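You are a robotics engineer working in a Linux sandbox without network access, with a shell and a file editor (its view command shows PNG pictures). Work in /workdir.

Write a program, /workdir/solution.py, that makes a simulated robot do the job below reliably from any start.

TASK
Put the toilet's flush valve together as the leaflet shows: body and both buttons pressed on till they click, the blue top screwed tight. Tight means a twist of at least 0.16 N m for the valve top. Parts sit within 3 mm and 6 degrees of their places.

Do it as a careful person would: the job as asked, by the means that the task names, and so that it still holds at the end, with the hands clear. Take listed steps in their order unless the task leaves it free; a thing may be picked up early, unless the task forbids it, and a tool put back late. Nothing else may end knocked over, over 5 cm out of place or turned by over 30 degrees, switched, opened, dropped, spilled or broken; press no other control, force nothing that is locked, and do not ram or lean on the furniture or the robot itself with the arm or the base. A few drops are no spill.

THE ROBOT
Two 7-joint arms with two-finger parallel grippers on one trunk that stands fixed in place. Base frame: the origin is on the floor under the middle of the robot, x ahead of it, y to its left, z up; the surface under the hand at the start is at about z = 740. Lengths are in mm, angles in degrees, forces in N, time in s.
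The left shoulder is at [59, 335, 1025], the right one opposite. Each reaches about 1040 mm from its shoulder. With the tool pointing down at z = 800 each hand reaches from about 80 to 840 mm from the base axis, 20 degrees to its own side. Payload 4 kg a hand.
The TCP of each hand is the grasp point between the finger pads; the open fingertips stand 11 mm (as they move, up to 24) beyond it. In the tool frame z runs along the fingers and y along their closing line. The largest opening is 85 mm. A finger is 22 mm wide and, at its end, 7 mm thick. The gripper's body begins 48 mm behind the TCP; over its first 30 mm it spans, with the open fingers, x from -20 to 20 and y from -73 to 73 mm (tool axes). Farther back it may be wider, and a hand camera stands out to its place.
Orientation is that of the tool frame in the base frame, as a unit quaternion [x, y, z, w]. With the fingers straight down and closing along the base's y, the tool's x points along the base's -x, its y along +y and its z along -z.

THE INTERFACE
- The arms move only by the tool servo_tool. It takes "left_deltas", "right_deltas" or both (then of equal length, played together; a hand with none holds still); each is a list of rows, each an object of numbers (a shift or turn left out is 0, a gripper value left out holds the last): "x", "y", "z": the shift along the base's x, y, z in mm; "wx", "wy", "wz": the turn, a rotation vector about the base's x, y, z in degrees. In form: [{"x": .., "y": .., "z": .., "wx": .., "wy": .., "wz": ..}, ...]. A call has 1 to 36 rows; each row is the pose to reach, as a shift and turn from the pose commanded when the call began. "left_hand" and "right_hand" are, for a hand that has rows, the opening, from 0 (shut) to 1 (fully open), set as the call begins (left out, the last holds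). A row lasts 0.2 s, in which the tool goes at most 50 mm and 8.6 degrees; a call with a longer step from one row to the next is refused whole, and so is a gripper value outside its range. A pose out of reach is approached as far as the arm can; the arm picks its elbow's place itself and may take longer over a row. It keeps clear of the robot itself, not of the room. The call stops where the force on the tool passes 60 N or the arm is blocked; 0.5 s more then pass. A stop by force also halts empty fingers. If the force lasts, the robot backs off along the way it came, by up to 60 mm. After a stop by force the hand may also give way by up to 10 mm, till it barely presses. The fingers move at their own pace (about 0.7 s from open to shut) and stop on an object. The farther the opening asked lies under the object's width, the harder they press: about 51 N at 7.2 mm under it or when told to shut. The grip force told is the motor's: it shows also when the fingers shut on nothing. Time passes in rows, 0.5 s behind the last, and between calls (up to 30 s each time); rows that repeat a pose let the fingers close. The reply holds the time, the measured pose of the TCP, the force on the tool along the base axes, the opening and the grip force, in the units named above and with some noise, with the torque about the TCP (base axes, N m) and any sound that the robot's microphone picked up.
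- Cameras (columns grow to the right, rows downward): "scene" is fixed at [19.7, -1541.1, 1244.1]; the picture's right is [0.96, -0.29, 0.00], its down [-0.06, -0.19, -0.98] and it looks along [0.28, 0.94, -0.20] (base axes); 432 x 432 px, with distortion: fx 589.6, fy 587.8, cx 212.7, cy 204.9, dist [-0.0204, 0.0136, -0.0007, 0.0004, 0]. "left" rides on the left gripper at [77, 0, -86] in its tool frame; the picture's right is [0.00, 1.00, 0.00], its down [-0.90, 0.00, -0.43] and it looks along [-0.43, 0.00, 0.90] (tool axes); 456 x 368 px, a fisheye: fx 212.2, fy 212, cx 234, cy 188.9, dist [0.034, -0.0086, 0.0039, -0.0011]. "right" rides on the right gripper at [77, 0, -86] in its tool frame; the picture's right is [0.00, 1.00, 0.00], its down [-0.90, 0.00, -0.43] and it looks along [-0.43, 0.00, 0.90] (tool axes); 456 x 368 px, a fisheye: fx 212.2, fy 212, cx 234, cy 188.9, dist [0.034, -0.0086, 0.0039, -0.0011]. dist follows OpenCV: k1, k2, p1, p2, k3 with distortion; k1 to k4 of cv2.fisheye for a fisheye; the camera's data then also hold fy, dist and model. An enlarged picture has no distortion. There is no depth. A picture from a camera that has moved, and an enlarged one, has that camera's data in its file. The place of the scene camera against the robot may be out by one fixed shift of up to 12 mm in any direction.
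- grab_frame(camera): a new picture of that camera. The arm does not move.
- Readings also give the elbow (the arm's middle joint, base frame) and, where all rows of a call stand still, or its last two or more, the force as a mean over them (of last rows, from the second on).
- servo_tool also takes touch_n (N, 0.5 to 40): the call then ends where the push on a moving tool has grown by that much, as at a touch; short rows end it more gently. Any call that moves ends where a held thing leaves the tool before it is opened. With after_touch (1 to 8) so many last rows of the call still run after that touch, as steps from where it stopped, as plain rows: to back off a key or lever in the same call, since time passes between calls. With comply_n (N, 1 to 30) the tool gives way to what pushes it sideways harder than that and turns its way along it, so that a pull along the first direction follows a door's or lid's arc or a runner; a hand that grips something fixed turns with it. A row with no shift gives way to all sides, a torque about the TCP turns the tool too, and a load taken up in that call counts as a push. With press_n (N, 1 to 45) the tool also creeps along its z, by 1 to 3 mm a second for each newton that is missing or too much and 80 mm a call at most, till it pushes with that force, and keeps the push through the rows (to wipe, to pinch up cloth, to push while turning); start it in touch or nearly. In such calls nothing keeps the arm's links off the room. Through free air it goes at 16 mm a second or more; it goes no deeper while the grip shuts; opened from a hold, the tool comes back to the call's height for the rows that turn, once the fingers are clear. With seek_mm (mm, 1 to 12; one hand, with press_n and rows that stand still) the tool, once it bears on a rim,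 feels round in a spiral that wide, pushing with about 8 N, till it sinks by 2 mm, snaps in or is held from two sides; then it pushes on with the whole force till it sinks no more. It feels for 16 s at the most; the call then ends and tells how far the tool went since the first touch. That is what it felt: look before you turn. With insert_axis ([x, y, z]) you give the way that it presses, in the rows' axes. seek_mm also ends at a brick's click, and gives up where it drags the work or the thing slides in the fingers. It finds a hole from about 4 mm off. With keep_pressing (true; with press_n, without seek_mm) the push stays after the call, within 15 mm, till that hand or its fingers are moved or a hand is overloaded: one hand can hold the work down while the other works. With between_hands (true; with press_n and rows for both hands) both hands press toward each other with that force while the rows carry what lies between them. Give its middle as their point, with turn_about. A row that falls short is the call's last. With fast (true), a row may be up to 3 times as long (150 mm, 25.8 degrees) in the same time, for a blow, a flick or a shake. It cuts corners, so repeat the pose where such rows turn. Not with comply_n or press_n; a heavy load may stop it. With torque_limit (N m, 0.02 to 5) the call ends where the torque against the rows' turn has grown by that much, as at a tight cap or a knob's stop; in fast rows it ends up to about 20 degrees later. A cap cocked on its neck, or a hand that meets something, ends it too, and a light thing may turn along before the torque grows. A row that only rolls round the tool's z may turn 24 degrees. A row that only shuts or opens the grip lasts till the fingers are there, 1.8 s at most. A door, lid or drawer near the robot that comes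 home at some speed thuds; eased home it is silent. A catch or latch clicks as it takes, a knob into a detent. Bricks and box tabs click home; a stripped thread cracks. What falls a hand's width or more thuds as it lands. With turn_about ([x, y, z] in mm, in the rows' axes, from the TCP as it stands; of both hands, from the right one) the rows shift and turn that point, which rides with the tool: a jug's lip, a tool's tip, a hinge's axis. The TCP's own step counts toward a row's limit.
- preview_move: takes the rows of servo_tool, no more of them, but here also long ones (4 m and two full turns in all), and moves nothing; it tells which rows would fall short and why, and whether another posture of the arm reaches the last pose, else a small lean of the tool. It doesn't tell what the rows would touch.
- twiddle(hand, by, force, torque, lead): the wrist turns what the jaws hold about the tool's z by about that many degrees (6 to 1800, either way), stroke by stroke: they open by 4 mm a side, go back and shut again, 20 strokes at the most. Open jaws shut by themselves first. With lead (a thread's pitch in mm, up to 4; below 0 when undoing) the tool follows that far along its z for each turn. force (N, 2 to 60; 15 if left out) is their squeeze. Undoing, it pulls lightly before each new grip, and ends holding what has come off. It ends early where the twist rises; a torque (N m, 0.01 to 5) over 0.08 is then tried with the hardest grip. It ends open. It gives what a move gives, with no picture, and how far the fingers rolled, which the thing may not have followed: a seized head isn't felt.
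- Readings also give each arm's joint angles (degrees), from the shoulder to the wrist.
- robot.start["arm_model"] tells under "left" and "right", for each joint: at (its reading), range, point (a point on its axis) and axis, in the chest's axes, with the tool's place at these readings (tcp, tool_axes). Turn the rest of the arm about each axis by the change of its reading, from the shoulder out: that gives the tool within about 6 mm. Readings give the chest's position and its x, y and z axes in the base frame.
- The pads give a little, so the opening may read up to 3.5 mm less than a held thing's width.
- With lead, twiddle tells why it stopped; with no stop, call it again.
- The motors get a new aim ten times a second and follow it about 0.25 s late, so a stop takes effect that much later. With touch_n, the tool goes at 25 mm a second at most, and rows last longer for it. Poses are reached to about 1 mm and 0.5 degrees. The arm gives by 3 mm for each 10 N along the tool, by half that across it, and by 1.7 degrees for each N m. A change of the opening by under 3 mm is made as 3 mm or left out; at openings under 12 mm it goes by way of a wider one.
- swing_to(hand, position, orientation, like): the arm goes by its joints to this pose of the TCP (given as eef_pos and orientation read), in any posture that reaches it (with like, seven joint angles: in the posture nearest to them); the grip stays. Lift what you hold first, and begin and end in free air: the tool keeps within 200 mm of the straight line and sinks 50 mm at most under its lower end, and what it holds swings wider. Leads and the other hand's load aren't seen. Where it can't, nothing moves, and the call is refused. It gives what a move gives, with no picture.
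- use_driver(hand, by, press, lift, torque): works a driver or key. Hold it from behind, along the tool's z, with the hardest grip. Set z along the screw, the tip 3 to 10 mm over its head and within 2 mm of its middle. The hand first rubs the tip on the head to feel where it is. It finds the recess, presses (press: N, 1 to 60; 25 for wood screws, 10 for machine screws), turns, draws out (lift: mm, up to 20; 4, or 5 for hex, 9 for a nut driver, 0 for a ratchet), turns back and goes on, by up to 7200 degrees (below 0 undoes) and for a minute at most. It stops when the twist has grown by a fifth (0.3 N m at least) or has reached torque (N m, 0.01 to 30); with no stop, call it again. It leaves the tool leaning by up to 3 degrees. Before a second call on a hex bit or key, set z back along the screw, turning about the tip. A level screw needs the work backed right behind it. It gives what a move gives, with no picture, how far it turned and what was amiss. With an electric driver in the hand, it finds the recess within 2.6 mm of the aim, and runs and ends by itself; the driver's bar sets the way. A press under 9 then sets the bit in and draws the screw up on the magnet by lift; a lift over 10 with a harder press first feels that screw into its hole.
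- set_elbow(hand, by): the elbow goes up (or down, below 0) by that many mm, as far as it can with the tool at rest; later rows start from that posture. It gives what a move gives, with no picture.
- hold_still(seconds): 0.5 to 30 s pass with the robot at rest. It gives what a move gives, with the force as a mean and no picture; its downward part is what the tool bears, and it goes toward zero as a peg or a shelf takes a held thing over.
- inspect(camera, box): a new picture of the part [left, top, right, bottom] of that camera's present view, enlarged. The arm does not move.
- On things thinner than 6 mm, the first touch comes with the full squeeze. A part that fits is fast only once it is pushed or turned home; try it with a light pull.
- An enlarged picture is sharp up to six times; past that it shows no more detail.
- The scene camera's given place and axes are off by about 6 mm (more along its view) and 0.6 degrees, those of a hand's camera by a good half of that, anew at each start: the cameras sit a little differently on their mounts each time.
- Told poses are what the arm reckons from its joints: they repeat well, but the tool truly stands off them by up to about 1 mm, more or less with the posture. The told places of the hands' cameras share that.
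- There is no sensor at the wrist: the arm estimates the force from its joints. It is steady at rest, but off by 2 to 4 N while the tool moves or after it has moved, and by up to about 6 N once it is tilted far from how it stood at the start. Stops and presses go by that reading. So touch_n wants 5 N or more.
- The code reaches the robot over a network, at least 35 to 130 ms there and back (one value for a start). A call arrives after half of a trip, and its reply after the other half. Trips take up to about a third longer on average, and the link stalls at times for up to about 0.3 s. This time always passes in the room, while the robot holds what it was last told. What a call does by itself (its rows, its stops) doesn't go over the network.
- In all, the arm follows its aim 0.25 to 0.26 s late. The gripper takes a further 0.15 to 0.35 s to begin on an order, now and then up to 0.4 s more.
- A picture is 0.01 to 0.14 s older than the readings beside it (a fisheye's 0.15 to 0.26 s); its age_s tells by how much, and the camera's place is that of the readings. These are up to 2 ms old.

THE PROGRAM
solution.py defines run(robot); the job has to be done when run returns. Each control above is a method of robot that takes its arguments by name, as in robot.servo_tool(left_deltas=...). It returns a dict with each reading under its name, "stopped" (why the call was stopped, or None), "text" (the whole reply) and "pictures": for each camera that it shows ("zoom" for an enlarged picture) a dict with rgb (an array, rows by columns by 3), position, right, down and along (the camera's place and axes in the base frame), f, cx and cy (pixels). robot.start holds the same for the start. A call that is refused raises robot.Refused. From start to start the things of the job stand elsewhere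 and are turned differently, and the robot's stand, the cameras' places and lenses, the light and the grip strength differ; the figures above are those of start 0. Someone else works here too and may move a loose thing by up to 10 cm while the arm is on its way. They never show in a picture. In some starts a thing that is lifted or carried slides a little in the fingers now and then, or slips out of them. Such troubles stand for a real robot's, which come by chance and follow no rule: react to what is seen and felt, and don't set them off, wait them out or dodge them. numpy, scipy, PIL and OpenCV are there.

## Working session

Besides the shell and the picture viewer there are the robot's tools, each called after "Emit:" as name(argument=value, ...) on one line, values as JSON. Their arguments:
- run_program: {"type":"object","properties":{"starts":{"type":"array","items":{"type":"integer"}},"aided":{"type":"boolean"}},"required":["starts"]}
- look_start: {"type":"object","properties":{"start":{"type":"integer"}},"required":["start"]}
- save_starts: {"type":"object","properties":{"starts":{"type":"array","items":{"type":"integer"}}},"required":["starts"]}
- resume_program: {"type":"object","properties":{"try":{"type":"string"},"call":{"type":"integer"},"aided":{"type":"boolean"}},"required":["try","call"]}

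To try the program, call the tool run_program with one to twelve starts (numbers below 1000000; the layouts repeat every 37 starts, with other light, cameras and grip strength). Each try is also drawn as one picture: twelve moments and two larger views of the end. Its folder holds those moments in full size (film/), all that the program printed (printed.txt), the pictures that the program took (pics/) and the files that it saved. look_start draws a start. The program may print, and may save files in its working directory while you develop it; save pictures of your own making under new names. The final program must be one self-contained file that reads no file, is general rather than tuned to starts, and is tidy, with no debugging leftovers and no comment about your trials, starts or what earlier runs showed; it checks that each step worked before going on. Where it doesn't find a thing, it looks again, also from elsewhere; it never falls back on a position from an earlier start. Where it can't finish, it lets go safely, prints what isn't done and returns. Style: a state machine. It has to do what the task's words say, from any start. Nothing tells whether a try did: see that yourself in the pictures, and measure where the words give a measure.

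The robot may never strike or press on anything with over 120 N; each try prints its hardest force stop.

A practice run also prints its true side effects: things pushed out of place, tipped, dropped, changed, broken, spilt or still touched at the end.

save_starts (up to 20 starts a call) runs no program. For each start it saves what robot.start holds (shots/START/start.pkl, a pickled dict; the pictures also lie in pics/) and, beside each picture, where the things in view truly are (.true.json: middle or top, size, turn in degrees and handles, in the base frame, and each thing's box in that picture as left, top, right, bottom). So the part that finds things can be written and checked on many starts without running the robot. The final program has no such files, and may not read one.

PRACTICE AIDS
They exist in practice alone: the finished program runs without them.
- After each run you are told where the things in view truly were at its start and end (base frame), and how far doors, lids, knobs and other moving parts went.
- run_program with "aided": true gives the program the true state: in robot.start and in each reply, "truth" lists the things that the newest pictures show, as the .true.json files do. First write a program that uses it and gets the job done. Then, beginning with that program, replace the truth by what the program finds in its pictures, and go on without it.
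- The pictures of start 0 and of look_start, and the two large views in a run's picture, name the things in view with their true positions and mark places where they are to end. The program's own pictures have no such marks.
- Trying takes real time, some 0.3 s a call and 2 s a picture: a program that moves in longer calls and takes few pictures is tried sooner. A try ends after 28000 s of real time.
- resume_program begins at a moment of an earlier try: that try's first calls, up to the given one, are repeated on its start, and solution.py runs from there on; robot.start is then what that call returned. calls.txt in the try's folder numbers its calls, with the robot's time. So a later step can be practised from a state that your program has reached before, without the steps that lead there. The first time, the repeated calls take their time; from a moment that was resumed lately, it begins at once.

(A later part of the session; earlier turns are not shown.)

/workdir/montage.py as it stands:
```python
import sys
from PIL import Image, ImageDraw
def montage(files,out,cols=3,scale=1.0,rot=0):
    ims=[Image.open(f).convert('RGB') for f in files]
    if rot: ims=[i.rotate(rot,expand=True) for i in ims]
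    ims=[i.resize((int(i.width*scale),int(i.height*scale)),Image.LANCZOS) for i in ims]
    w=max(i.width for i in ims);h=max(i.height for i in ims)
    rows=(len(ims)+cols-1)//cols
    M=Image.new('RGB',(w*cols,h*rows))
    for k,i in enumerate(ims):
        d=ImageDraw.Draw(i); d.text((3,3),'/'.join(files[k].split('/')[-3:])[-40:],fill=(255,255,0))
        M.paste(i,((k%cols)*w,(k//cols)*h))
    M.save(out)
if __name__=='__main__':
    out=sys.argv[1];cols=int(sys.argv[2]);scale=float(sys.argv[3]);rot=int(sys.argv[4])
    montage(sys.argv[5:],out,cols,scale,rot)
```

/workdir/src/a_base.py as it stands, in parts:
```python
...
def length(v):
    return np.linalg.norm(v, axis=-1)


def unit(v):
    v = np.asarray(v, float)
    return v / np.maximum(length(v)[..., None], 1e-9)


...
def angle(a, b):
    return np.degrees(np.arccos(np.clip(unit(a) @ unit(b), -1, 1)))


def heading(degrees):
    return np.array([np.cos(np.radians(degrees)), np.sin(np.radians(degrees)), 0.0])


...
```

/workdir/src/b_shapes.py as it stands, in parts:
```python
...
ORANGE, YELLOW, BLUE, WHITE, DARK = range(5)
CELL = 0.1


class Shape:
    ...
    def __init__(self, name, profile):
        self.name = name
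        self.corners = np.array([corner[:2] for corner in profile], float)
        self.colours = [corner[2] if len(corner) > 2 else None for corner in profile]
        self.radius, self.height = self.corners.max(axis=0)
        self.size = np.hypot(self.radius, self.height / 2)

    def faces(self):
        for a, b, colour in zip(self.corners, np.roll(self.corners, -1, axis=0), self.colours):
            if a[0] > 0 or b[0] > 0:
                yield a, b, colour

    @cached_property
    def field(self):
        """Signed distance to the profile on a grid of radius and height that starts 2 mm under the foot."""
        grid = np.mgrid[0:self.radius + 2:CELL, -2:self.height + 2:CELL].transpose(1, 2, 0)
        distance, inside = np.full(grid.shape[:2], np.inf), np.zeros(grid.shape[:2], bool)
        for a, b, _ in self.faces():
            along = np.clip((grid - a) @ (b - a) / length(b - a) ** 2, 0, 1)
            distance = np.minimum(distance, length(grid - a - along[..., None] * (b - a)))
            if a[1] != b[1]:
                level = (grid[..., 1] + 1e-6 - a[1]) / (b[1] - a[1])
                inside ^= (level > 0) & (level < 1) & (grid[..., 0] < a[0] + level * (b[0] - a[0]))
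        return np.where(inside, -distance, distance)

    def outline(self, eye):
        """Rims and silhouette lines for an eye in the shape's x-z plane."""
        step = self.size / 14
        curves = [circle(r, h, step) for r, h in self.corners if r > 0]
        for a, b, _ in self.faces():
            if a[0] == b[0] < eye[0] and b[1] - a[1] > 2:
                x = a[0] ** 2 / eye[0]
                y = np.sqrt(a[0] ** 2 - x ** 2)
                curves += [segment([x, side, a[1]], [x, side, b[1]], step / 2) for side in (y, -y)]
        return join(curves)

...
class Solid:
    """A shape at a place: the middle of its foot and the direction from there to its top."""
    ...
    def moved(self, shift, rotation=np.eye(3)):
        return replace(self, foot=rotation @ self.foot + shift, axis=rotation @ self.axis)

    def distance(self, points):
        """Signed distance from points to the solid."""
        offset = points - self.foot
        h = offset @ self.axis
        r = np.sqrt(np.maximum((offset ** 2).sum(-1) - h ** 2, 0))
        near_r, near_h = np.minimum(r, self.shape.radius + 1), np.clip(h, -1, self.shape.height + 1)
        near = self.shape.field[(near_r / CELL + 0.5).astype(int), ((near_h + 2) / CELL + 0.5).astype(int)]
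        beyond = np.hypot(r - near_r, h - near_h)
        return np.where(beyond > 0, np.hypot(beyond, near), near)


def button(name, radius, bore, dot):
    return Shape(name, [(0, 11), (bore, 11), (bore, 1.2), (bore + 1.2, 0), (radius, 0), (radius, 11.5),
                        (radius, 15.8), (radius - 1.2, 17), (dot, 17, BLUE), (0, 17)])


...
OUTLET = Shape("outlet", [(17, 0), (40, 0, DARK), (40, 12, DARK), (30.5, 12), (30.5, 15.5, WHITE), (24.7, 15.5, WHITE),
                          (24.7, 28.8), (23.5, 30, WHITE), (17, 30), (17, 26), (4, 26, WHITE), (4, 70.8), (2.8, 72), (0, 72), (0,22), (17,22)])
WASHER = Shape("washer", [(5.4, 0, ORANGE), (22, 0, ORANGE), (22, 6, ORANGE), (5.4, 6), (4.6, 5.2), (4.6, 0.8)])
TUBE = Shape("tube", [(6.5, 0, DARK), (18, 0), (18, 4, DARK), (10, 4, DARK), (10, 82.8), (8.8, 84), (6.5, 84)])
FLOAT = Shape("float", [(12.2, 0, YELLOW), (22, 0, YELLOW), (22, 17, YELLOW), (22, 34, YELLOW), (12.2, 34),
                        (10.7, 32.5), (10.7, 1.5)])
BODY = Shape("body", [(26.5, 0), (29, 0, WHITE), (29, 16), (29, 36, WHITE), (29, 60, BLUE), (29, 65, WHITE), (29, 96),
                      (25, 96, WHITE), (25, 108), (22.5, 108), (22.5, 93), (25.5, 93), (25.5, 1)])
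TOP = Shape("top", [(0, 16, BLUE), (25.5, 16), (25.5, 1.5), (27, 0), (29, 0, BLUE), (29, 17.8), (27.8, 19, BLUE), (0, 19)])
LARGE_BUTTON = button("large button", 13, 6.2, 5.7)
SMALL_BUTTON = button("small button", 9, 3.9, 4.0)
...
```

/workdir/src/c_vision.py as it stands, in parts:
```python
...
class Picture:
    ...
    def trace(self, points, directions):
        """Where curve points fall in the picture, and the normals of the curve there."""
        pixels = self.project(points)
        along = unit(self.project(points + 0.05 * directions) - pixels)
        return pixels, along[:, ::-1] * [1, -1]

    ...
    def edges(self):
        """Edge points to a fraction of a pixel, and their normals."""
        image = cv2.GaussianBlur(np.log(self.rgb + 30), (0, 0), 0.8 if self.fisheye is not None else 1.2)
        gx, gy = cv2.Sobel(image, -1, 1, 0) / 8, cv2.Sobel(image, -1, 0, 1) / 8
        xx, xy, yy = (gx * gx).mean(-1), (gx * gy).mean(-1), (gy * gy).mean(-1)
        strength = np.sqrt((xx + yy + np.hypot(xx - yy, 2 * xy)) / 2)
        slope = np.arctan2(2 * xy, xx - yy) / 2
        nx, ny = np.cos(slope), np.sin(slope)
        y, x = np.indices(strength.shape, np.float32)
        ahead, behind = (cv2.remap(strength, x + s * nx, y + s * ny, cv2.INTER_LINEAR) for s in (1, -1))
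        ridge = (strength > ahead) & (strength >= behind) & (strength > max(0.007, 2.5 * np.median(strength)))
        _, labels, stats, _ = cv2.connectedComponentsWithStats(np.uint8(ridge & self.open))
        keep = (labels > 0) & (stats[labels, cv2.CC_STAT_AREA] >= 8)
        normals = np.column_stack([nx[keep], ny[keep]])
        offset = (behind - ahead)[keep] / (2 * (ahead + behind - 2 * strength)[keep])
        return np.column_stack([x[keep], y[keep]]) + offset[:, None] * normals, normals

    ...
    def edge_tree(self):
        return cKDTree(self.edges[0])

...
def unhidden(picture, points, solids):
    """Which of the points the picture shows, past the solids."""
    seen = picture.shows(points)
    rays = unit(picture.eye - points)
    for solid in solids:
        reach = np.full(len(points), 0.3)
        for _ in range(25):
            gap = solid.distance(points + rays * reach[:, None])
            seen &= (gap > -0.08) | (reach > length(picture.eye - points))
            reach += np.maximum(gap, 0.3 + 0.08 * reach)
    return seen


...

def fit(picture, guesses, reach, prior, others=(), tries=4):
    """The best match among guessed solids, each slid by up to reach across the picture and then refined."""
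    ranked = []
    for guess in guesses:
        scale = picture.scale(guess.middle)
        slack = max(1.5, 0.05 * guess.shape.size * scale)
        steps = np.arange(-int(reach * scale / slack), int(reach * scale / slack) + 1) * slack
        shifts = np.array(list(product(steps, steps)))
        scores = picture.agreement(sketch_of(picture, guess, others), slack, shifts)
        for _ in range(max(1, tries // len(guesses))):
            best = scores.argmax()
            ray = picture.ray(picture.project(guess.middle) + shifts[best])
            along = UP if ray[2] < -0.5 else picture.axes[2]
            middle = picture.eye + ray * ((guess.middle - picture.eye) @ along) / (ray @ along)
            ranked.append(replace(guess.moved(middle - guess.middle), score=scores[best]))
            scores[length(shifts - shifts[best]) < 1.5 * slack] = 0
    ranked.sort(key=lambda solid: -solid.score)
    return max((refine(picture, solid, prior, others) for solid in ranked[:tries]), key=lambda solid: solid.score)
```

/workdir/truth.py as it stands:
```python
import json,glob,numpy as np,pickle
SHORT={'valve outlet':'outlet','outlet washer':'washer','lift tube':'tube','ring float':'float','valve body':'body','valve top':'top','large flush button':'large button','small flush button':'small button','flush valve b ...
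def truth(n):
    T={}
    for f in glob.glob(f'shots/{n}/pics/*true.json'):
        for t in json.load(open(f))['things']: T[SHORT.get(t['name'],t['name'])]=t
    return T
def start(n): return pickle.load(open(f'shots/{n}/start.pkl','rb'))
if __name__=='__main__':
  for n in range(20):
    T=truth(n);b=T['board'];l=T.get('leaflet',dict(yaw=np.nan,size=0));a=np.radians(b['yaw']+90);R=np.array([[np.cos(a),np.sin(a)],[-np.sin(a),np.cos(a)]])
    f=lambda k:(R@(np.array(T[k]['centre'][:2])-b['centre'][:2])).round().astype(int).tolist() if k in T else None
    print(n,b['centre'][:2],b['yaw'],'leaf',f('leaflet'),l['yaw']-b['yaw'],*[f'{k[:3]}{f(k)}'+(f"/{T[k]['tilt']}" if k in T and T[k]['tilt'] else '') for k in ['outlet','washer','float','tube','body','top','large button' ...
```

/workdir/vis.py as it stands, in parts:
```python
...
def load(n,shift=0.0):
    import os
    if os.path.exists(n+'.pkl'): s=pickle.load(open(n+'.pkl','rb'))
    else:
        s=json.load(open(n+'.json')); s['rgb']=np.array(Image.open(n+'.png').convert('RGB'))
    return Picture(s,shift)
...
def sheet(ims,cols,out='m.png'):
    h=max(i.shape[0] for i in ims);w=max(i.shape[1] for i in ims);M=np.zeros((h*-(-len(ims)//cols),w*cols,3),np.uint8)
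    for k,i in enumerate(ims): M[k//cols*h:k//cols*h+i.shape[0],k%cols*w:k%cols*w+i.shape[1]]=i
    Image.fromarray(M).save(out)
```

Emit:
run_program(starts=[0,37,74], aided=true)

```text
start 0: the program ran to its end; ended at 117 s after 86 calls; force stops 0; side effects: none; picture: runs/012_start0/film.png
truly, at the start (base frame, mm): valve outlet middle [441.0, 35.0, 784.0], turned -133.0 degrees; outlet washer middle [373.0, 171.0, 759.0], turned -87.0 degrees; lift tube middle [554.0, 60.0, 790.0], turned -158.0 degrees; ring float middle [398.0, 268.0, 765.0], turned -87.0 degrees; valve body middle [491.0, 191.0, 777.0], turned -53.0 degrees; valve top middle [326.0, 56.0, 762.0], turned -106.0 degrees; large flush button middle [497.0, -178.0, 756.0], turned -57.0 degrees; small flush button middle [584.0, -150.0, 756.0], turned 166.0 degrees; flush valve board middle [450.0, 55.0, 752.0], turned -87.0 degrees; flush valve leaflet middle [774.0, -104.0, 873.0], turned -86.0 degrees
truly, at the end (base frame, mm): valve outlet middle [441.0, 35.0, 784.0], turned -133.0 degrees; outlet washer middle [373.0, 171.0, 759.0], turned -87.0 degrees; lift tube middle [554.0, 60.0, 790.0], turned -158.0 degrees; ring float middle [398.0, 268.0, 765.0], turned -87.0 degrees; valve body middle [491.0, 191.0, 777.0], turned -53.0 degrees; valve top middle [326.0, 56.0, 762.0], turned -106.0 degrees; large flush button middle [497.0, -178.0, 756.0], turned -57.0 degrees; small flush button middle [584.0, -150.0, 756.0], turned 166.0 degrees
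truly, parts that move: brown carton right top flap turns from 90 (shut) to 0 (open) degrees: -0 at the start, -0 to -0 on the way, -0 at the end; brown carton back top flap turns from 90 (shut) to 0 (open) degrees: 0 at the start, 0 to 0 on the way, 0 at the end
0.1 stop None pics [] t 72.9
right move err [0.  0.1 0. ] 0.0 F [-0.9, 0.2, 1.3] open 85.2 0.0 stop None pics [] t 76.0
right move err [-0.2  0.   0.3] 0.4 F [0.2, 0.5, 0.9] open 85.2 0.0 stop None pics [] t 77.8
right move err [ 0.4 -0.5  0. ] 0.2 F [0.1, 0.3, 1.1] open 85.2 0.1 stop None pics [] t 79.8
right move err [ 0.  -0.2 -0.4] 0.3 F [0.6, -0.2, 0.6] open 85.2 0.0 stop None pics [] t 82.5
right move err [0.6 0.1 0.1] 0.3 F [0.1, 1.0, -0.2] open 85.2 0.0 stop None pics [] t 85.2
right move err [-0.7 -0.  -0.1] 0.1 F [-1.2, 2.0, -0.3] open 85.2 0.0 stop None pics [] t 87.1
right move err [0.8 0.3 0. ] 0.3 F [-1.5, 0.0, -0.8] open 85.2 0.0 stop None pics [] t 89.8
right move err [-0.5  0.2  0.2] 0.3 F [-0.3, 0.2, -0.5] open 85.2 0.1 stop None pics [] t 93.3
right move err [ 0.2 -0.5 -0.4] 0.3 F [-0.4, 0.1, 0.3] open 85.2 0.0 stop None pics [] t 96.6
right move err [-0.7 -0.  -0.2] 0.3 F [-0.1, 1.0, 0.4] open 85.2 0.1 stop None pics [] t 98.0
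right move err [0.6 0.1 0.2] 0.5 F [-0.2, 1.3, -0.5] open 85.2 0.0 stop None pics [] t 100.0
right move err [-0.7  0.5  0.4] 0.3 F [-0.9, 1.8, 1.7] open 85.2 0.2 stop None pics [] t 101.8
right move err [ 0.2 -0.9 -0. ] 0.2 F [0.3, 0.7, -0.4] open 85.2 0.0 stop None pics [] t 104.2
right move err [ 0.2  0.6 -0. ] 0.3 F [-0.6, 1.1, -0.9] open 85.2 0.0 stop None pics [] t 106.2
right move err [-0.3 -0.2  0.4] 0.3 F [-0.8, 0.3, 0.0] open 85.2 0.0 stop None pics [] t 108.1
right move err [ 0.3 -0.1 -0.3] 0.3 F [-1.6, 0.6, -0.9] open 85.2 0.1 stop None pics [] t 109.5
right move err [-0.2 -0.1 -0.6] 0.2 F [0.1, 0.1, -0.2] open 85.2 0.0 stop None pics [] t 111.4
right move err [0.  0.8 0.7] 0.3 F [-0.8, 0.1, 0.4] open 85.2 0.0 stop None pics [] t 113.4
swing 3.299999999999997 [12.1, 38.8, -15.8, 68.1, 10.0, 74.3, 62.5] time_s: 116.7
left_eef_pos: [330.0, 449.8, 1050.0]
left_orientation: [-0.707, 0.708, 0.0, 0.0]
left_wrist_force: [0.0, -2.1, -2.2]
left_ft_torque: [0.21, 0.03, 0.04]
left_opening: 85.2
left_grasp_force: 0.0
left_joint angles: [-17.8, -1.1, 6.3, 107.0, 0.1, 74.1, 114.1]
left_elbow: [51.0, 333.1, 1445.1]
right_eef_pos: [329.7, -449.9, 1050.0]
right_orientation: [0.706, 0.708, 0.003, 0.001]
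right_wrist_force: [0.3, 1.0, -0.2]
right_ft_torque: [0.01, 0.03, 0.12]
right_opening: 85.2
right_grasp_force: 0.1
right_joint angles: [-19.2, -1.2, 5.2, 107.1, -0.2, 73.9, 114.5]
right_elbow: [50.2, -332.0, 1445.0]
chest position: [-0.1, 0.2, 1024.8]
chest axes: [[1.0, 0.0, -0.0001], [0.0, 1.0, 0.0], [0.0001, 0.0, 1.0]]

start 37: the program ran to its end; ended at 111 s after 86 calls; force stops 0; side effects: none; picture: runs/012_start37/film.png
truly, at the start (base frame, mm): valve outlet middle [441.0, 35.0, 784.0], turned -133.0 degrees; outlet washer middle [373.0, 171.0, 759.0], turned -87.0 degrees; lift tube middle [554.0, 60.0, 790.0], turned -158.0 degrees; ring float middle [398.0, 268.0, 765.0], turned -87.0 degrees; valve body middle [491.0, 191.0, 777.0], turned -53.0 degrees; valve top middle [326.0, 56.0, 762.0], turned -106.0 degrees; large flush button middle [497.0, -178.0, 756.0], turned -57.0 degrees; small flush button middle [584.0, -150.0, 756.0], turned 166.0 degrees; flush valve board middle [450.0, 55.0, 752.0], turned -87.0 degrees; flush valve leaflet middle [774.0, -104.0, 873.0], turned -86.0 degrees
truly, at the end (base frame, mm): valve outlet middle [441.0, 35.0, 784.0], turned -133.0 degrees; outlet washer middle [373.0, 171.0, 759.0], turned -87.0 degrees; lift tube middle [554.0, 60.0, 790.0], turned -158.0 degrees; ring float middle [398.0, 268.0, 765.0], turned -87.0 degrees; valve body middle [491.0, 191.0, 777.0], turned -53.0 degrees; valve top middle [326.0, 56.0, 762.0], turned -106.0 degrees; large flush button middle [497.0, -178.0, 756.0], turned -57.0 degrees; small flush button middle [584.0, -150.0, 756.0], turned 166.0 degrees
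truly, parts that move: brown carton back wall turns from 90 (shut) to 0 (open) degrees: 178 at the start, 178 to 178 on the way, 178 at the end
.0 stop None pics [] t 69.2
right move err [0.  0.1 0. ] 0.1 F [0.7, -0.3, 2.6] open 85.2 0.0 stop None pics [] t 72.0
right move err [-0.2 -0.1 -0.4] 0.2 F [-1.9, -0.7, 2.1] open 85.2 0.1 stop None pics [] t 73.9
right move err [ 0.7 -0.5  0.7] 0.2 F [-0.7, 0.8, 3.1] open 85.2 0.1 stop None pics [] t 75.8
right move err [-0.5  0.2 -0.2] 0.4 F [0.6, 1.3, 1.0] open 85.2 0.0 stop None pics [] t 78.4
right move err [ 0.2  0.4 -0.5] 0.2 F [-0.4, -1.1, 1.6] open 85.2 0.1 stop None pics [] t 81.0
right move err [-0.2 -0.8  1.1] 0.3 F [-0.2, 0.9, 0.3] open 85.2 0.0 stop None pics [] t 82.8
right move err [-0.1  0.  -1. ] 0.5 F [-0.7, 1.3, 1.4] open 85.2 0.0 stop None pics [] t 85.4
right move err [-0.1  0.3  0.8] 0.5 F [-0.9, 0.7, -0.1] open 85.2 0.0 stop None pics [] t 88.8
right move err [0.8 0.  0.2] 0.2 F [0.6, -1.4, 0.6] open 85.2 0.0 stop None pics [] t 91.9
right move err [-1.3 -0.3 -0.4] 0.0 F [1.1, -0.1, 1.2] open 85.2 0.0 stop None pics [] t 93.3
right move err [0.8 0.7 0.1] 0.2 F [-0.5, 1.5, 2.3] open 85.2 0.0 stop None pics [] t 95.1
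right move err [ 0.  -0.4  0.1] 0.0 F [0.5, 0.2, -0.2] open 85.2 0.1 stop None pics [] t 96.9
right move err [ 0.4 -0.5 -0.2] 0.3 F [-1.5, -1.3, 2.1] open 85.2 0.1 stop None pics [] t 99.1
right move err [-0.4  0.3 -0.5] 0.4 F [-1.4, 0.0, 2.0] open 85.2 0.0 stop None pics [] t 100.9
right move err [-0.4  0.7  0.9] 0.4 F [-0.4, -0.1, -0.3] open 85.2 0.0 stop None pics [] t 102.7
right move err [ 0.3 -0.4 -1. ] 0.4 F [-1.6, 0.3, -0.1] open 85.2 0.0 stop None pics [] t 104.1
right move err [-0.6 -0.5  0.4] 0.4 F [0.4, 0.3, 2.4] open 85.2 0.0 stop None pics [] t 105.9
right move err [0.8 0.1 0.3] 0.2 F [-0.2, -0.2, 1.3] open 85.2 0.1 stop None pics [] t 107.8
swing 3.299999999999997 [12.2, 38.8, -15.8, 68.0, 10.3, 74.3, 62.5] time_s: 111.1
left_eef_pos: [330.1, 450.1, 1049.8]
left_orientation: [-0.706, 0.708, 0.002, 0.001]
left_wrist_force: [-0.8, -0.1, -1.9]
left_ft_torque: [-0.18, -0.1, 0.06]
left_opening: 84.8
left_grasp_force: 0.0
left_joint angles: [-18.2, -1.1, 5.7, 107.0, 0.3, 74.1, 114.0]
left_elbow: [52.0, 333.0, 1445.1]
right_eef_pos: [329.8, -450.1, 1049.9]
right_orientation: [0.708, 0.706, 0.0, 0.0]
right_wrist_force: [1.4, 0.5, 1.6]
right_ft_torque: [0.09, 0.16, 0.2]
right_opening: 85.2
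right_grasp_force: 0.0
right_joint angles: [-19.0, -1.1, 5.2, 107.0, 0.1, 74.2, 113.9]
right_elbow: [51.0, -332.9, 1445.1]
chest position: [0.2, -0.2, 1024.7]
chest axes: [[1.0, -0.0001, 0.0], [0.0001, 1.0, 0.0], [0.0, 0.0, 1.0]]

start 74: the program ran to its end; ended at 110 s after 86 calls; force stops 0; side effects: none; picture: runs/012_start74/film.png
truly, at the start (base frame, mm): valve outlet middle [441.0, 35.0, 784.0], turned -133.0 degrees; outlet washer middle [373.0, 171.0, 759.0], turned -87.0 degrees; lift tube middle [554.0, 60.0, 790.0], turned -158.0 degrees; ring float middle [398.0, 268.0, 765.0], turned -87.0 degrees; valve body middle [491.0, 191.0, 777.0], turned -53.0 degrees; valve top middle [326.0, 56.0, 762.0], turned -106.0 degrees; large flush button middle [497.0, -178.0, 756.0], turned -57.0 degrees; small flush button middle [584.0, -150.0, 756.0], turned 166.0 degrees; flush valve board middle [450.0, 55.0, 752.0], turned -87.0 degrees; flush valve leaflet middle [774.0, -104.0, 873.0], turned -86.0 degrees
truly, at the end (base frame, mm): valve outlet middle [441.0, 35.0, 784.0], turned -133.0 degrees; outlet washer middle [373.0, 171.0, 759.0], turned -87.0 degrees; lift tube middle [554.0, 60.0, 790.0], turned -158.0 degrees; ring float middle [398.0, 268.0, 765.0], turned -87.0 degrees; valve body middle [491.0, 191.0, 777.0], turned -53.0 degrees; valve top middle [326.0, 56.0, 762.0], turned -106.0 degrees; large flush button middle [497.0, -178.0, 756.0], turned -57.0 degrees; small flush button middle [584.0, -150.0, 756.0], turned 166.0 degrees
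truly, parts that move: brown carton right top flap turns from 90 (shut) to 0 (open) degrees: -0 at the start, -0 to -0 on the way, -0 at the end; brown carton back top flap turns from 90 (shut) to 0 (open) degrees: 0 at the start, 0 to 0 on the way, 0 at the end
 [] t 68.5
right move err [0. 0. 0.] 0.0 F [-0.6, -0.9, -0.3] open 85.1 0.0 stop None pics [] t 71.2
right move err [ 0.3  0.4 -0.3] 0.2 F [-1.0, -1.2, -0.3] open 85.1 0.0 stop None pics [] t 73.1
right move err [-0.5 -0.6  0.3] 0.4 F [-0.8, -2.2, -0.9] open 85.1 0.2 stop None pics [] t 74.9
right move err [ 0.1 -0.3 -0.3] 0.4 F [-0.3, -0.4, -0.8] open 85.1 0.1 stop None pics [] t 77.4
right move err [0.2 0.8 0.5] 0.4 F [-0.7, -1.3, -0.7] open 85.1 0.1 stop None pics [] t 80.0
right move err [-0.3 -0.3  0. ] 0.2 F [-1.4, -1.7, -0.5] open 85.1 0.0 stop None pics [] t 81.8
right move err [0.4 0.  0.1] 0.3 F [-1.1, -0.4, 0.6] open 85.1 0.1 stop None pics [] t 84.3
right move err [-0.2 -0.1 -0.2] 0.2 F [-2.0, -2.0, -0.2] open 85.1 0.1 stop None pics [] t 87.7
right move err [ 0.3 -0.9 -0.4] 0.2 F [0.1, -0.5, -0.5] open 85.1 0.0 stop None pics [] t 90.8
right move err [-0.5  0.9  0.7] 0.4 F [-0.8, -2.4, -1.1] open 85.1 0.1 stop None pics [] t 92.2
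right move err [ 0.2  0.1 -0.9] 0.4 F [-0.2, -0.4, -0.4] open 85.1 0.0 stop None pics [] t 94.0
right move err [-0.2 -0.2  0.8] 0.3 F [-0.5, -1.1, -0.1] open 85.1 0.1 stop None pics [] t 95.8
right move err [ 0.4 -0.8 -0. ] 0.2 F [-1.4, -1.4, -0.2] open 85.1 0.1 stop None pics [] t 98.0
right move err [ 0.2  1.2 -0.2] 0.3 F [-0.4, -1.8, 0.5] open 85.1 0.1 stop None pics [] t 99.8
right move err [-0.3 -0.1  0.5] 0.2 F [0.3, -2.2, -0.7] open 85.1 0.0 stop None pics [] t 101.5
right move err [-0.2  0.2 -0.8] 0.2 F [-0.5, -1.5, 0.9] open 85.1 0.1 stop None pics [] t 102.9
right move err [-0.2 -0.5  0.7] 0.4 F [-0.9, -2.1, 0.4] open 85.1 0.0 stop None pics [] t 104.7
right move err [0.  0.2 0.1] 0.2 F [-1.4, -1.4, 0.0] open 85.1 0.1 stop None pics [] t 106.6
swing 3.6000000000000085 [7.2, 40.3, -26.1, 67.8, 17.1, 75.4, 57.8] time_s: 110.2
left_eef_pos: [329.9, 450.1, 1049.8]
left_orientation: [-0.707, 0.707, 0.001, 0.001]
left_wrist_force: [1.2, -0.8, -0.7]
left_ft_torque: [0.28, 0.42, 0.03]
left_opening: 85.1
left_grasp_force: 0.0
left_joint angles: [-19.8, -1.1, 4.2, 107.0, 0.2, 74.0, 114.0]
left_elbow: [51.0, 332.0, 1445.0]
right_eef_pos: [329.2, -449.9, 1050.0]
right_orientation: [0.708, 0.706, 0.001, 0.001]
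right_wrist_force: [0.4, -1.0, 0.1]
right_ft_torque: [0.46, -0.05, -0.04]
right_opening: 85.1
right_grasp_force: 0.0
right_joint angles: [-20.9, -1.2, 3.4, 107.0, 0.0, 74.1, 114.0]
right_elbow: [50.0, -332.1, 1445.0]
chest position: [0.0, 0.0, 1024.8]
chest axes: [[1.0, 0.0, 0.0], [0.0, 1.0, 0.0], [0.0, 0.0, 1.0]]
```

```bash
cd /workdir; for d in runs/012*; do ls -l --time-style=full-iso $d/pics | sed -n '2p;$p' | awk '{print $7,$9}'; done; python3 montage.py m.png 6 0.7 180 runs/012_start{0,37,74}/{left,right}_pad{85,50,20}.png; grep swing runs/012*/printed.txt | cut -c1-120
```

```text
00:00:00.000000000 000_left.json
00:00:00.000000000 101_zoom.png
00:00:00.000000000 000_left.json
00:00:00.000000000 101_zoom.png
00:00:00.000000000 000_left.json
00:00:00.000000000 101_zoom.png
runs/012_start0/printed.txt:swing 3.799999999999997 [25.0, 39.3, -13.4, 53.9, 8.5, 87.5, 54.2] time_s: 64.6
runs/012_start0/printed.txt:swing 3.299999999999997 [12.1, 38.8, -15.8, 68.1, 10.0, 74.3, 62.5] time_s: 116.7
runs/012_start37/printed.txt:swing 3.799999999999997 [23.6, 39.6, -16.6, 53.9, 10.5, 87.6, 53.0] time_s: 61.8
runs/012_start37/printed.txt:swing 3.299999999999997 [12.2, 38.8, -15.8, 68.0, 10.3, 74.3, 62.5] time_s: 111.1
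runs/012_start74/printed.txt:swing 3.8999999999999986 [22.0, 40.1, -20.7, 53.9, 13.2, 88.0, 51.5] time_s: 61.0
runs/012_start74/printed.txt:swing 3.6000000000000085 [7.2, 40.3, -26.1, 67.8, 17.1, 75.4, 57.8] time_s: 110.2
```

View /workdir/m.png

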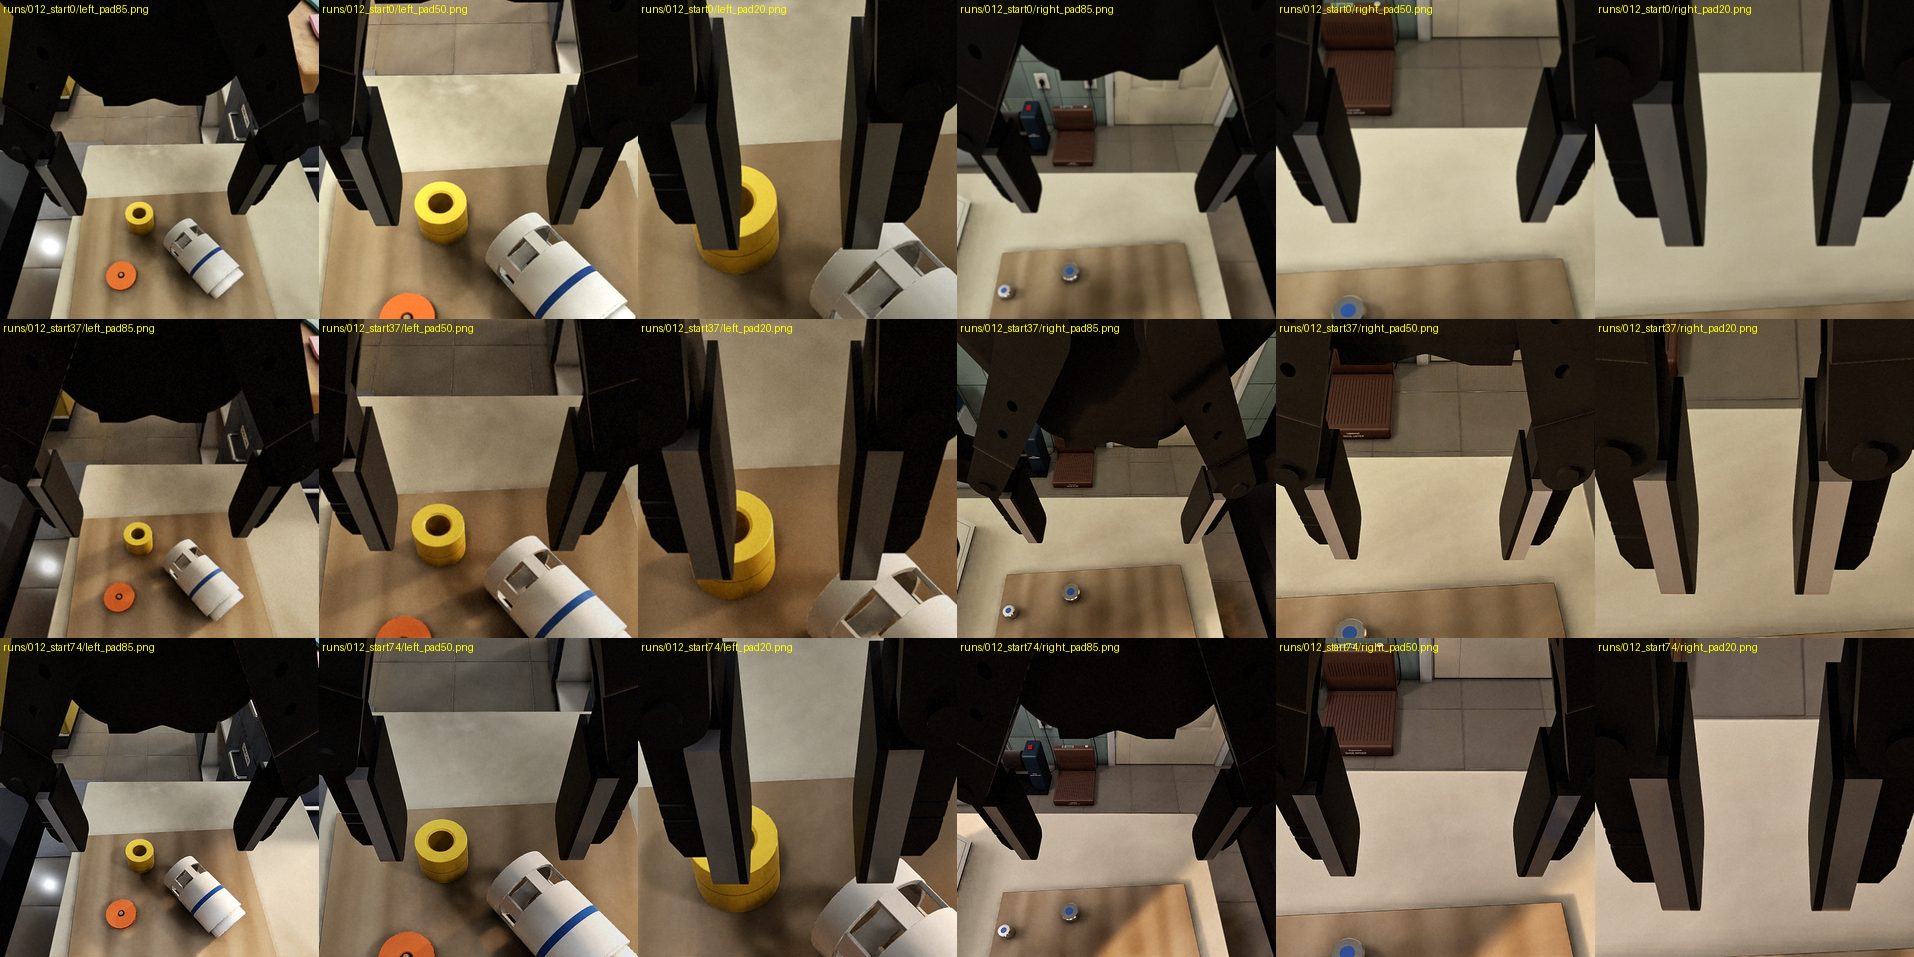

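```bash
cd /workdir && cat > t2.py <<'E'
from vis import *
ims=[]
def strength(p,K,sig):
    image = cv2.GaussianBlur(np.log(p.rgb + K), (0, 0), sig)
    gx, gy = cv2.Sobel(image, -1, 1, 0) / 8, cv2.Sobel(image, -1, 0, 1) / 8
    xx, xy, yy = (gx * gx).mean(-1), (gx * gy).mean(-1), (gy * gy).mean(-1)
    s = np.sqrt((xx + yy + np.hypot(xx - yy, 2 * xy)) / 2)
    slope = np.arctan2(2 * xy, xx - yy) / 2
    nx, ny = np.cos(slope), np.sin(slope)
    y, x = np.indices(s.shape, np.float32)
    a, b = (cv2.remap(s, x + k * nx, y + k * ny, cv2.INTER_LINEAR) for k in (1, -1))
    return s*((s>a)&(s>=b)),np.median(s)
for n in ['012_start37/left_tube1','012_start74/left_out1','012_start37/right_lb1','012_start74/left_body0','005_start0/tube_h','010_start0/lb_h','006_start0/top_h','012_start0/right_top1']:
    p=load('runs/'+n); s,m=strength(p,60,1.2); print(n,m)
    im=np.uint8(p.rgb*.5)
    for t,c in [(.004,(60,60,255)),(.007,(0,255,255)),(.012,(0,255,0)),(.02,(255,255,0)),(.04,(255,0,0))]: im[s>t]=c
    ims.append(im[::-1,::-1])
sheet(ims,4)
E
python3 t2.py
```

```text
012_start37/left_tube1 0.004824782
012_start74/left_out1 0.0049981633
012_start37/right_lb1 0.0052456567
012_start74/left_body0 0.0040138783
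005_start0/tube_h 0.0059546414
010_start0/lb_h 0.0054219747
006_start0/top_h 0.0062128175
012_start0/right_top1 0.0046009687
```

View /workdir/m.png

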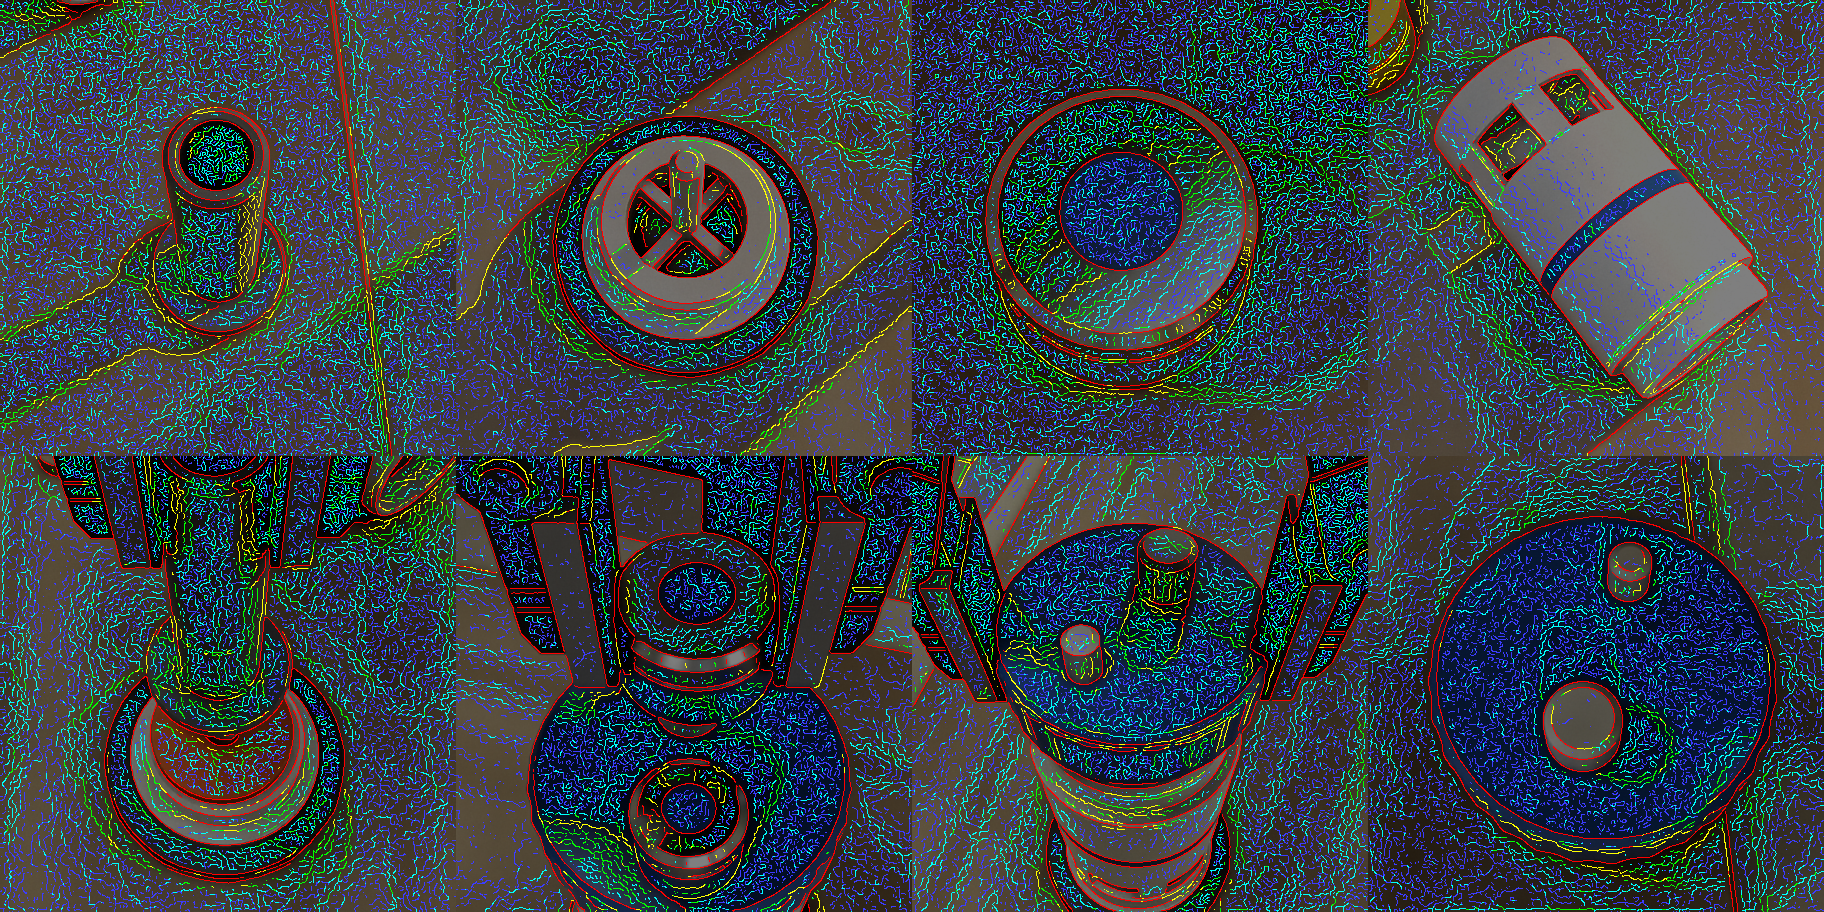

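```bash
cd /workdir && python3 - <<'E'
import re
s=open('src/b_shapes.py').read()
a=s.index('    @cached_property\n    def field'); b=s.index('    def outline')
s=s[:a]+s[b:]
s=s.replace('CELL = 0.1\n','')
s=s.replace('''        self.size = np.hypot(self.radius, self.height / 2)

    def faces(self):
        for a, b, colour in zip(self.corners, np.roll(self.corners, -1, axis=0), self.colours):
            if a[0] > 0 or b[0] > 0:
                yield a, b, colour
''','''        self.size = np.hypot(self.radius, self.height / 2)
        self.faces = [(a, b, colour) for a, b, colour in zip(self.corners, np.roll(self.corners, -1, 0), colours)
                      if a[0] > 0 or b[0] > 0]
''').replace('self.colours = [corner','colours = [corner').replace('self.faces()','self.faces')
a=s.index('    def distance(self, points)'); b=s.index('def button')
s=s[:a]+'''    def hides(self, points, eye):
        """Which points have a face of this solid between them and the eye."""
        frame = self.frame(UP)
        start, ray = (points - self.foot) @ frame, unit(eye - points) @ frame
        rise = np.where(abs(ray[:, 2:]) < 1e-4, 1e-4, ray[:, 2:])
        (r, h), (dr, dh) = np.array([(a, b - a) for a, b, _ in self.shape.faces]).transpose(1, 2, 0)
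        t, dt = (h - start[:, 2:]) / rise, dh / rise
        x, y = start[:, :1] + t * ray[:, :1], start[:, 1:2] + t * ray[:, 1:2]
        dx, dy = dt * ray[:, :1], dt * ray[:, 1:2]
        a, b, c = dx * dx + dy * dy - dr * dr + 1e-12, x * dx + y * dy - r * dr, x * x + y * y - r * r
        square = b * b - a * c
        share = (-b + np.sqrt(abs(square)) * np.array([1, -1])[:, None, None]) / a
        reach = t + share * dt
        hit = (square >= 0) & (share > -1e-6) & (share < 1 + 1e-6) & (reach > 0.4)
        return (hit & (reach < length(eye - points)[:, None])).any(axis=(0, 2))


'''+s[b:]
open('src/b_shapes.py','w').write(s)
s=open('src/c_vision.py').read()
a=s.index('    rays = unit(picture.eye - points)'); b=s.index('    return seen')
s=s[:a]+'''    for solid in solids:
        seen &= ~solid.hides(points, picture.eye)
'''+s[b:]
s=s.replace("cv2.GaussianBlur(np.log(self.rgb + 30), (0, 0), 0.8 if self.fisheye is not None else 1.2)","cv2.GaussianBlur(self.rgb, (0, 0), 0.8 if self.fisheye is not None else 1.2)")
s=s.replace("        ridge = (strength > ahead) & (strength >= behind) & (strength > max(0.007, 2.5 * np.median(strength)))","        contrast = strength / (image.mean(-1) + 60)\n        ridge = (strength > ahead) & (strength >= behind) & (contrast > np.clip(3.5 * np.median(contrast), 0.015, 0.03))")
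s=s.replace('''    ranked = []
    for guess in guesses:
''','''    ranked = []
    guesses = [guess.moved(unit(guess.middle - picture.eye) * depth) for guess in guesses for depth in depths]
    for guess in guesses:
''').replace("prior, others=(), tries=4):","prior, others=(), depths=(0,), tries=4):")
open('src/c_vision.py','w').write(s)
E
cat > t3.py <<'E'
from vis import *
from truth import truth
T=truth(0)
def sol(sh):
    t=T[sh.name]; a=heading(t['yaw']) if t['tilt'] else UP
    return Solid(sh,np.array([*t['centre'][:2],t['foot_top_z'][0]]) if not t['tilt'] else t['centre']-a*54,a)
def hough(p,s,rs,hs):
    fr=s.frame(p.eye-s.foot); ph=np.linspace(-np.pi,np.pi,120,endpoint=False); c,sn=np.cos(ph),np.sin(ph)
    out=np.zeros((len(hs),len(rs))); P,N=p.edges
    for i,h in enumerate(hs):
        pts=s.foot+np.stack([rs[:,None]*c,rs[:,None]*sn,0*rs[:,None]*c+h],-1).reshape(-1,3)@fr.T
        d=np.tile(np.stack([-sn,c,0*c],-1),(len(rs),1))@fr.T
        px,n=p.trace(pts,d); dist,k=p.edge_tree.query(px,distance_upper_bound=3); k=np.minimum(k,len(P)-1)
        g=((P[k]-px)*n).sum(-1); ok=(dist<3)&(abs((N[k]*n).sum(-1))>.985)
        out[i]=(ok*np.exp(-g*g/1.2)).reshape(len(rs),-1).mean(1)
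    return out
if __name__=='__main__':
  V={OUTLET:'out',WASHER:'wash',TUBE:'tube',FLOAT:'float',BODY:'body',TOP:'top',LARGE_BUTTON:'lb',SMALL_BUTTON:'sb'}
  for sh,k in V.items():
    for n in [f'runs/003_start0/{k}_{v}' for v in 'ab']+[f[:-4] for f in sorted(glob.glob(f'runs/012_start0/*_{k}?.pkl'))]:
        p=load(n); g=sol(sh); t=time.time()
        s=fit(p,[g],8,lambda s:np.r_[(s.foot-g.foot)/7,(s.axis-g.axis)/.01],depths=range(-12,13,3),tries=6)
        print(n[5:],(s.foot-g.foot).round(2),round(angle(s.axis,g.axis),2),round(s.score,2),round(time.time()-t,2),len(p.edges[0]))
E
python3 t3.py
```

```text
003_start0/out_a [ 1.94 -1.57 10.67] 0.14 0.65 0.4 5233
003_start0/out_b [-4.41 -1.37  5.98] 0.24 0.49 0.41 6804
012_start0/left_out0 [0.59 2.38 2.8 ] 0.42 0.59 0.42 5380
012_start0/left_out1 [-0.37  1.77  1.17] 0.32 0.67 0.4 4330
012_start0/left_out2 [-1.99 -0.1   1.52] 0.36 0.64 0.41 5211
012_start0/left_out3 [-1.27 -2.63  1.64] 0.42 0.63 0.4 5860
012_start0/left_out4 [-3.86 -3.02 -0.64] 0.82 0.48 0.44 6580
012_start0/left_out5 [ 1.34 -4.4   0.31] 0.34 0.48 0.41 5614
012_start0/right_out0 [0.04 1.43 6.94] 0.45 0.52 0.43 6427
012_start0/right_out1 [-0.55  1.62  7.07] 0.39 0.49 0.4 5167
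012_start0/right_out2 [1.69 2.21 8.53] 0.15 0.62 0.41 5796
012_start0/right_out3 [ 3.77 -0.35  8.59] 0.1 0.62 0.4 5280
012_start0/right_out4 [3.33 0.18 9.27] 0.23 0.56 0.42 5511
012_start0/right_out5 [ 2.4  -2.51  9.05] 0.1 0.63 0.41 4649
003_start0/wash_a [ 3.89  0.72 -0.62] 0.21 0.94 0.23 2148
003_start0/wash_b [ 3.89 -0.06  1.86] 0.61 0.75 0.25 2403
012_start0/left_wash0 [ 0.39  3.64 -0.56] 1.06 0.85 0.25 1724
012_start0/left_wash1 [-0.38  2.54  0.14] 1.0 0.9 0.27 2756
003_start0/tube_a [ 2.01 -0.93  9.82] 0.62 0.71 0.26 2132
003_start0/tube_b [-3.23 -1.01  5.33] 0.69 0.78 0.26 5105
012_start0/left_tube0 [0.5  4.76 1.42] 1.15 0.69 0.26 3190
012_start0/left_tube1 [-0.22  3.15  0.81] 0.62 0.76 0.26 3068
003_start0/float_a [ 2.75 -0.68 -0.19] 0.49 0.97 0.28 3442
003_start0/float_b [2.85 0.   1.61] 0.5 0.85 0.31 5223
012_start0/left_float0 [0.18 3.1  0.69] 0.72 0.91 0.31 3471
012_start0/left_float1 [-1.07  2.42  0.36] 0.64 0.9 0.31 3607
003_start0/body_a [ 2.45 -0.13 -1.46] 1.23 0.65 0.27 3969
003_start0/body_b [ 3.24 -0.3   0.82] 0.93 0.57 0.33 6972
012_start0/left_body0 [-0.18  2.38 -0.37] 1.07 0.66 0.31 4384
012_start0/left_body1 [-0.96  1.64  0.2 ] 1.07 0.66 0.26 4299
003_start0/top_a [ 1.3  -1.23 11.07] 0.09 0.86 0.2 3898
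003_start0/top_b [-6.13 -0.89  7.22] 0.46 0.71 0.21 7079
012_start0/right_top0 [-1.05 -1.52  1.57] 1.91 0.5 0.23 5066
012_start0/right_top1 [-0.98  2.94 10.38] 0.75 0.57 0.22 3974
003_start0/lb_a [ 2.46 -1.59  8.5 ] 0.95 0.87 0.26 2001
003_start0/lb_b [-3.98 -1.41  6.49] 0.61 0.77 0.27 2185
012_start0/right_lb0 [-0.21  1.39  8.3 ] 0.81 0.74 0.26 2912
012_start0/right_lb1 [-0.09  1.91  8.2 ] 0.48 0.78 0.29 3968
003_start0/sb_a [ 2.1  -2.08  9.13] 0.45 0.9 0.26 2550
003_start0/sb_b [-4.   -1.5   5.95] 1.28 0.75 0.26 1909
012_start0/right_sb0 [-0.17  1.41  9.26] 0.61 0.77 0.26 2566
012_start0/right_sb1 [-0.3   1.4   8.76] 0.5 0.83 0.29 3413
```

```bash
cd /workdir && cat > t4.py <<'E'
from t3 import *
import matplotlib; matplotlib.use('Agg'); import matplotlib.pyplot as plt
V={OUTLET:'out',WASHER:'wash',TUBE:'tube',FLOAT:'float',BODY:'body',TOP:'top',LARGE_BUTTON:'lb',SMALL_BUTTON:'sb'}
fig,ax=plt.subplots(2,4,figsize=(22,15),gridspec_kw=dict(height_ratios=[2.2,1]))
order=[OUTLET,TUBE,BODY,FLOAT,WASHER,TOP,LARGE_BUTTON,SMALL_BUTTON]
for sh,a in zip(order,ax.flat):
    k=V[sh]; rs=np.arange(2,sh.radius+2,.2); hs=np.arange(-1,sh.height+1.1,.25); H=0
    for n in [f'runs/003_start0/{k}_{v}' for v in ('abcd' if k=='body' else 'b')]+[f'runs/003_start0/{k}_b']+sorted(f[:-4] for f in glob.glob(f'runs/012_start*/*_{k}1.pkl'))[:3]:
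        p=load(n); g=sol(sh)
        s=fit(p,[g],8,lambda s:np.r_[(s.foot-g.foot)/7,(s.axis-g.axis)/.01],depths=range(-12,13,3),tries=6)
        H=H+hough(p,s,rs,hs)
    a.imshow(H,origin='lower',extent=[rs[0]-.1,rs[-1]+.1,hs[0]-.125,hs[-1]+.125],cmap='gray_r',aspect='auto'); c=np.vstack([sh.corners,sh.corners[:1]]); a.plot(c[:,0],c[:,1],'r.-',lw=.5,ms=4); a.set_title(k); a.minorticks_on()
    m=(H==ndimage.maximum_filter(H,(7,5)))&(H>.3*H.max()); print(k,[(round(rs[j],1),round(hs[i],2),round(H[i,j],1)) for i,j in zip(*np.nonzero(m))].__repr__().replace('np.float64',''))
plt.tight_layout(); plt.savefig('m.png',dpi=90)
E
python3 t4.py 2>&1 | cut -c1-1500
```

```text
Traceback (most recent call last):
  File "/workdir/t4.py", line 2, in <module>
    import matplotlib; matplotlib.use('Agg'); import matplotlib.pyplot as plt
    ^^^^^^^^^^^^^^^^^
ModuleNotFoundError: No module named 'matplotlib'
```

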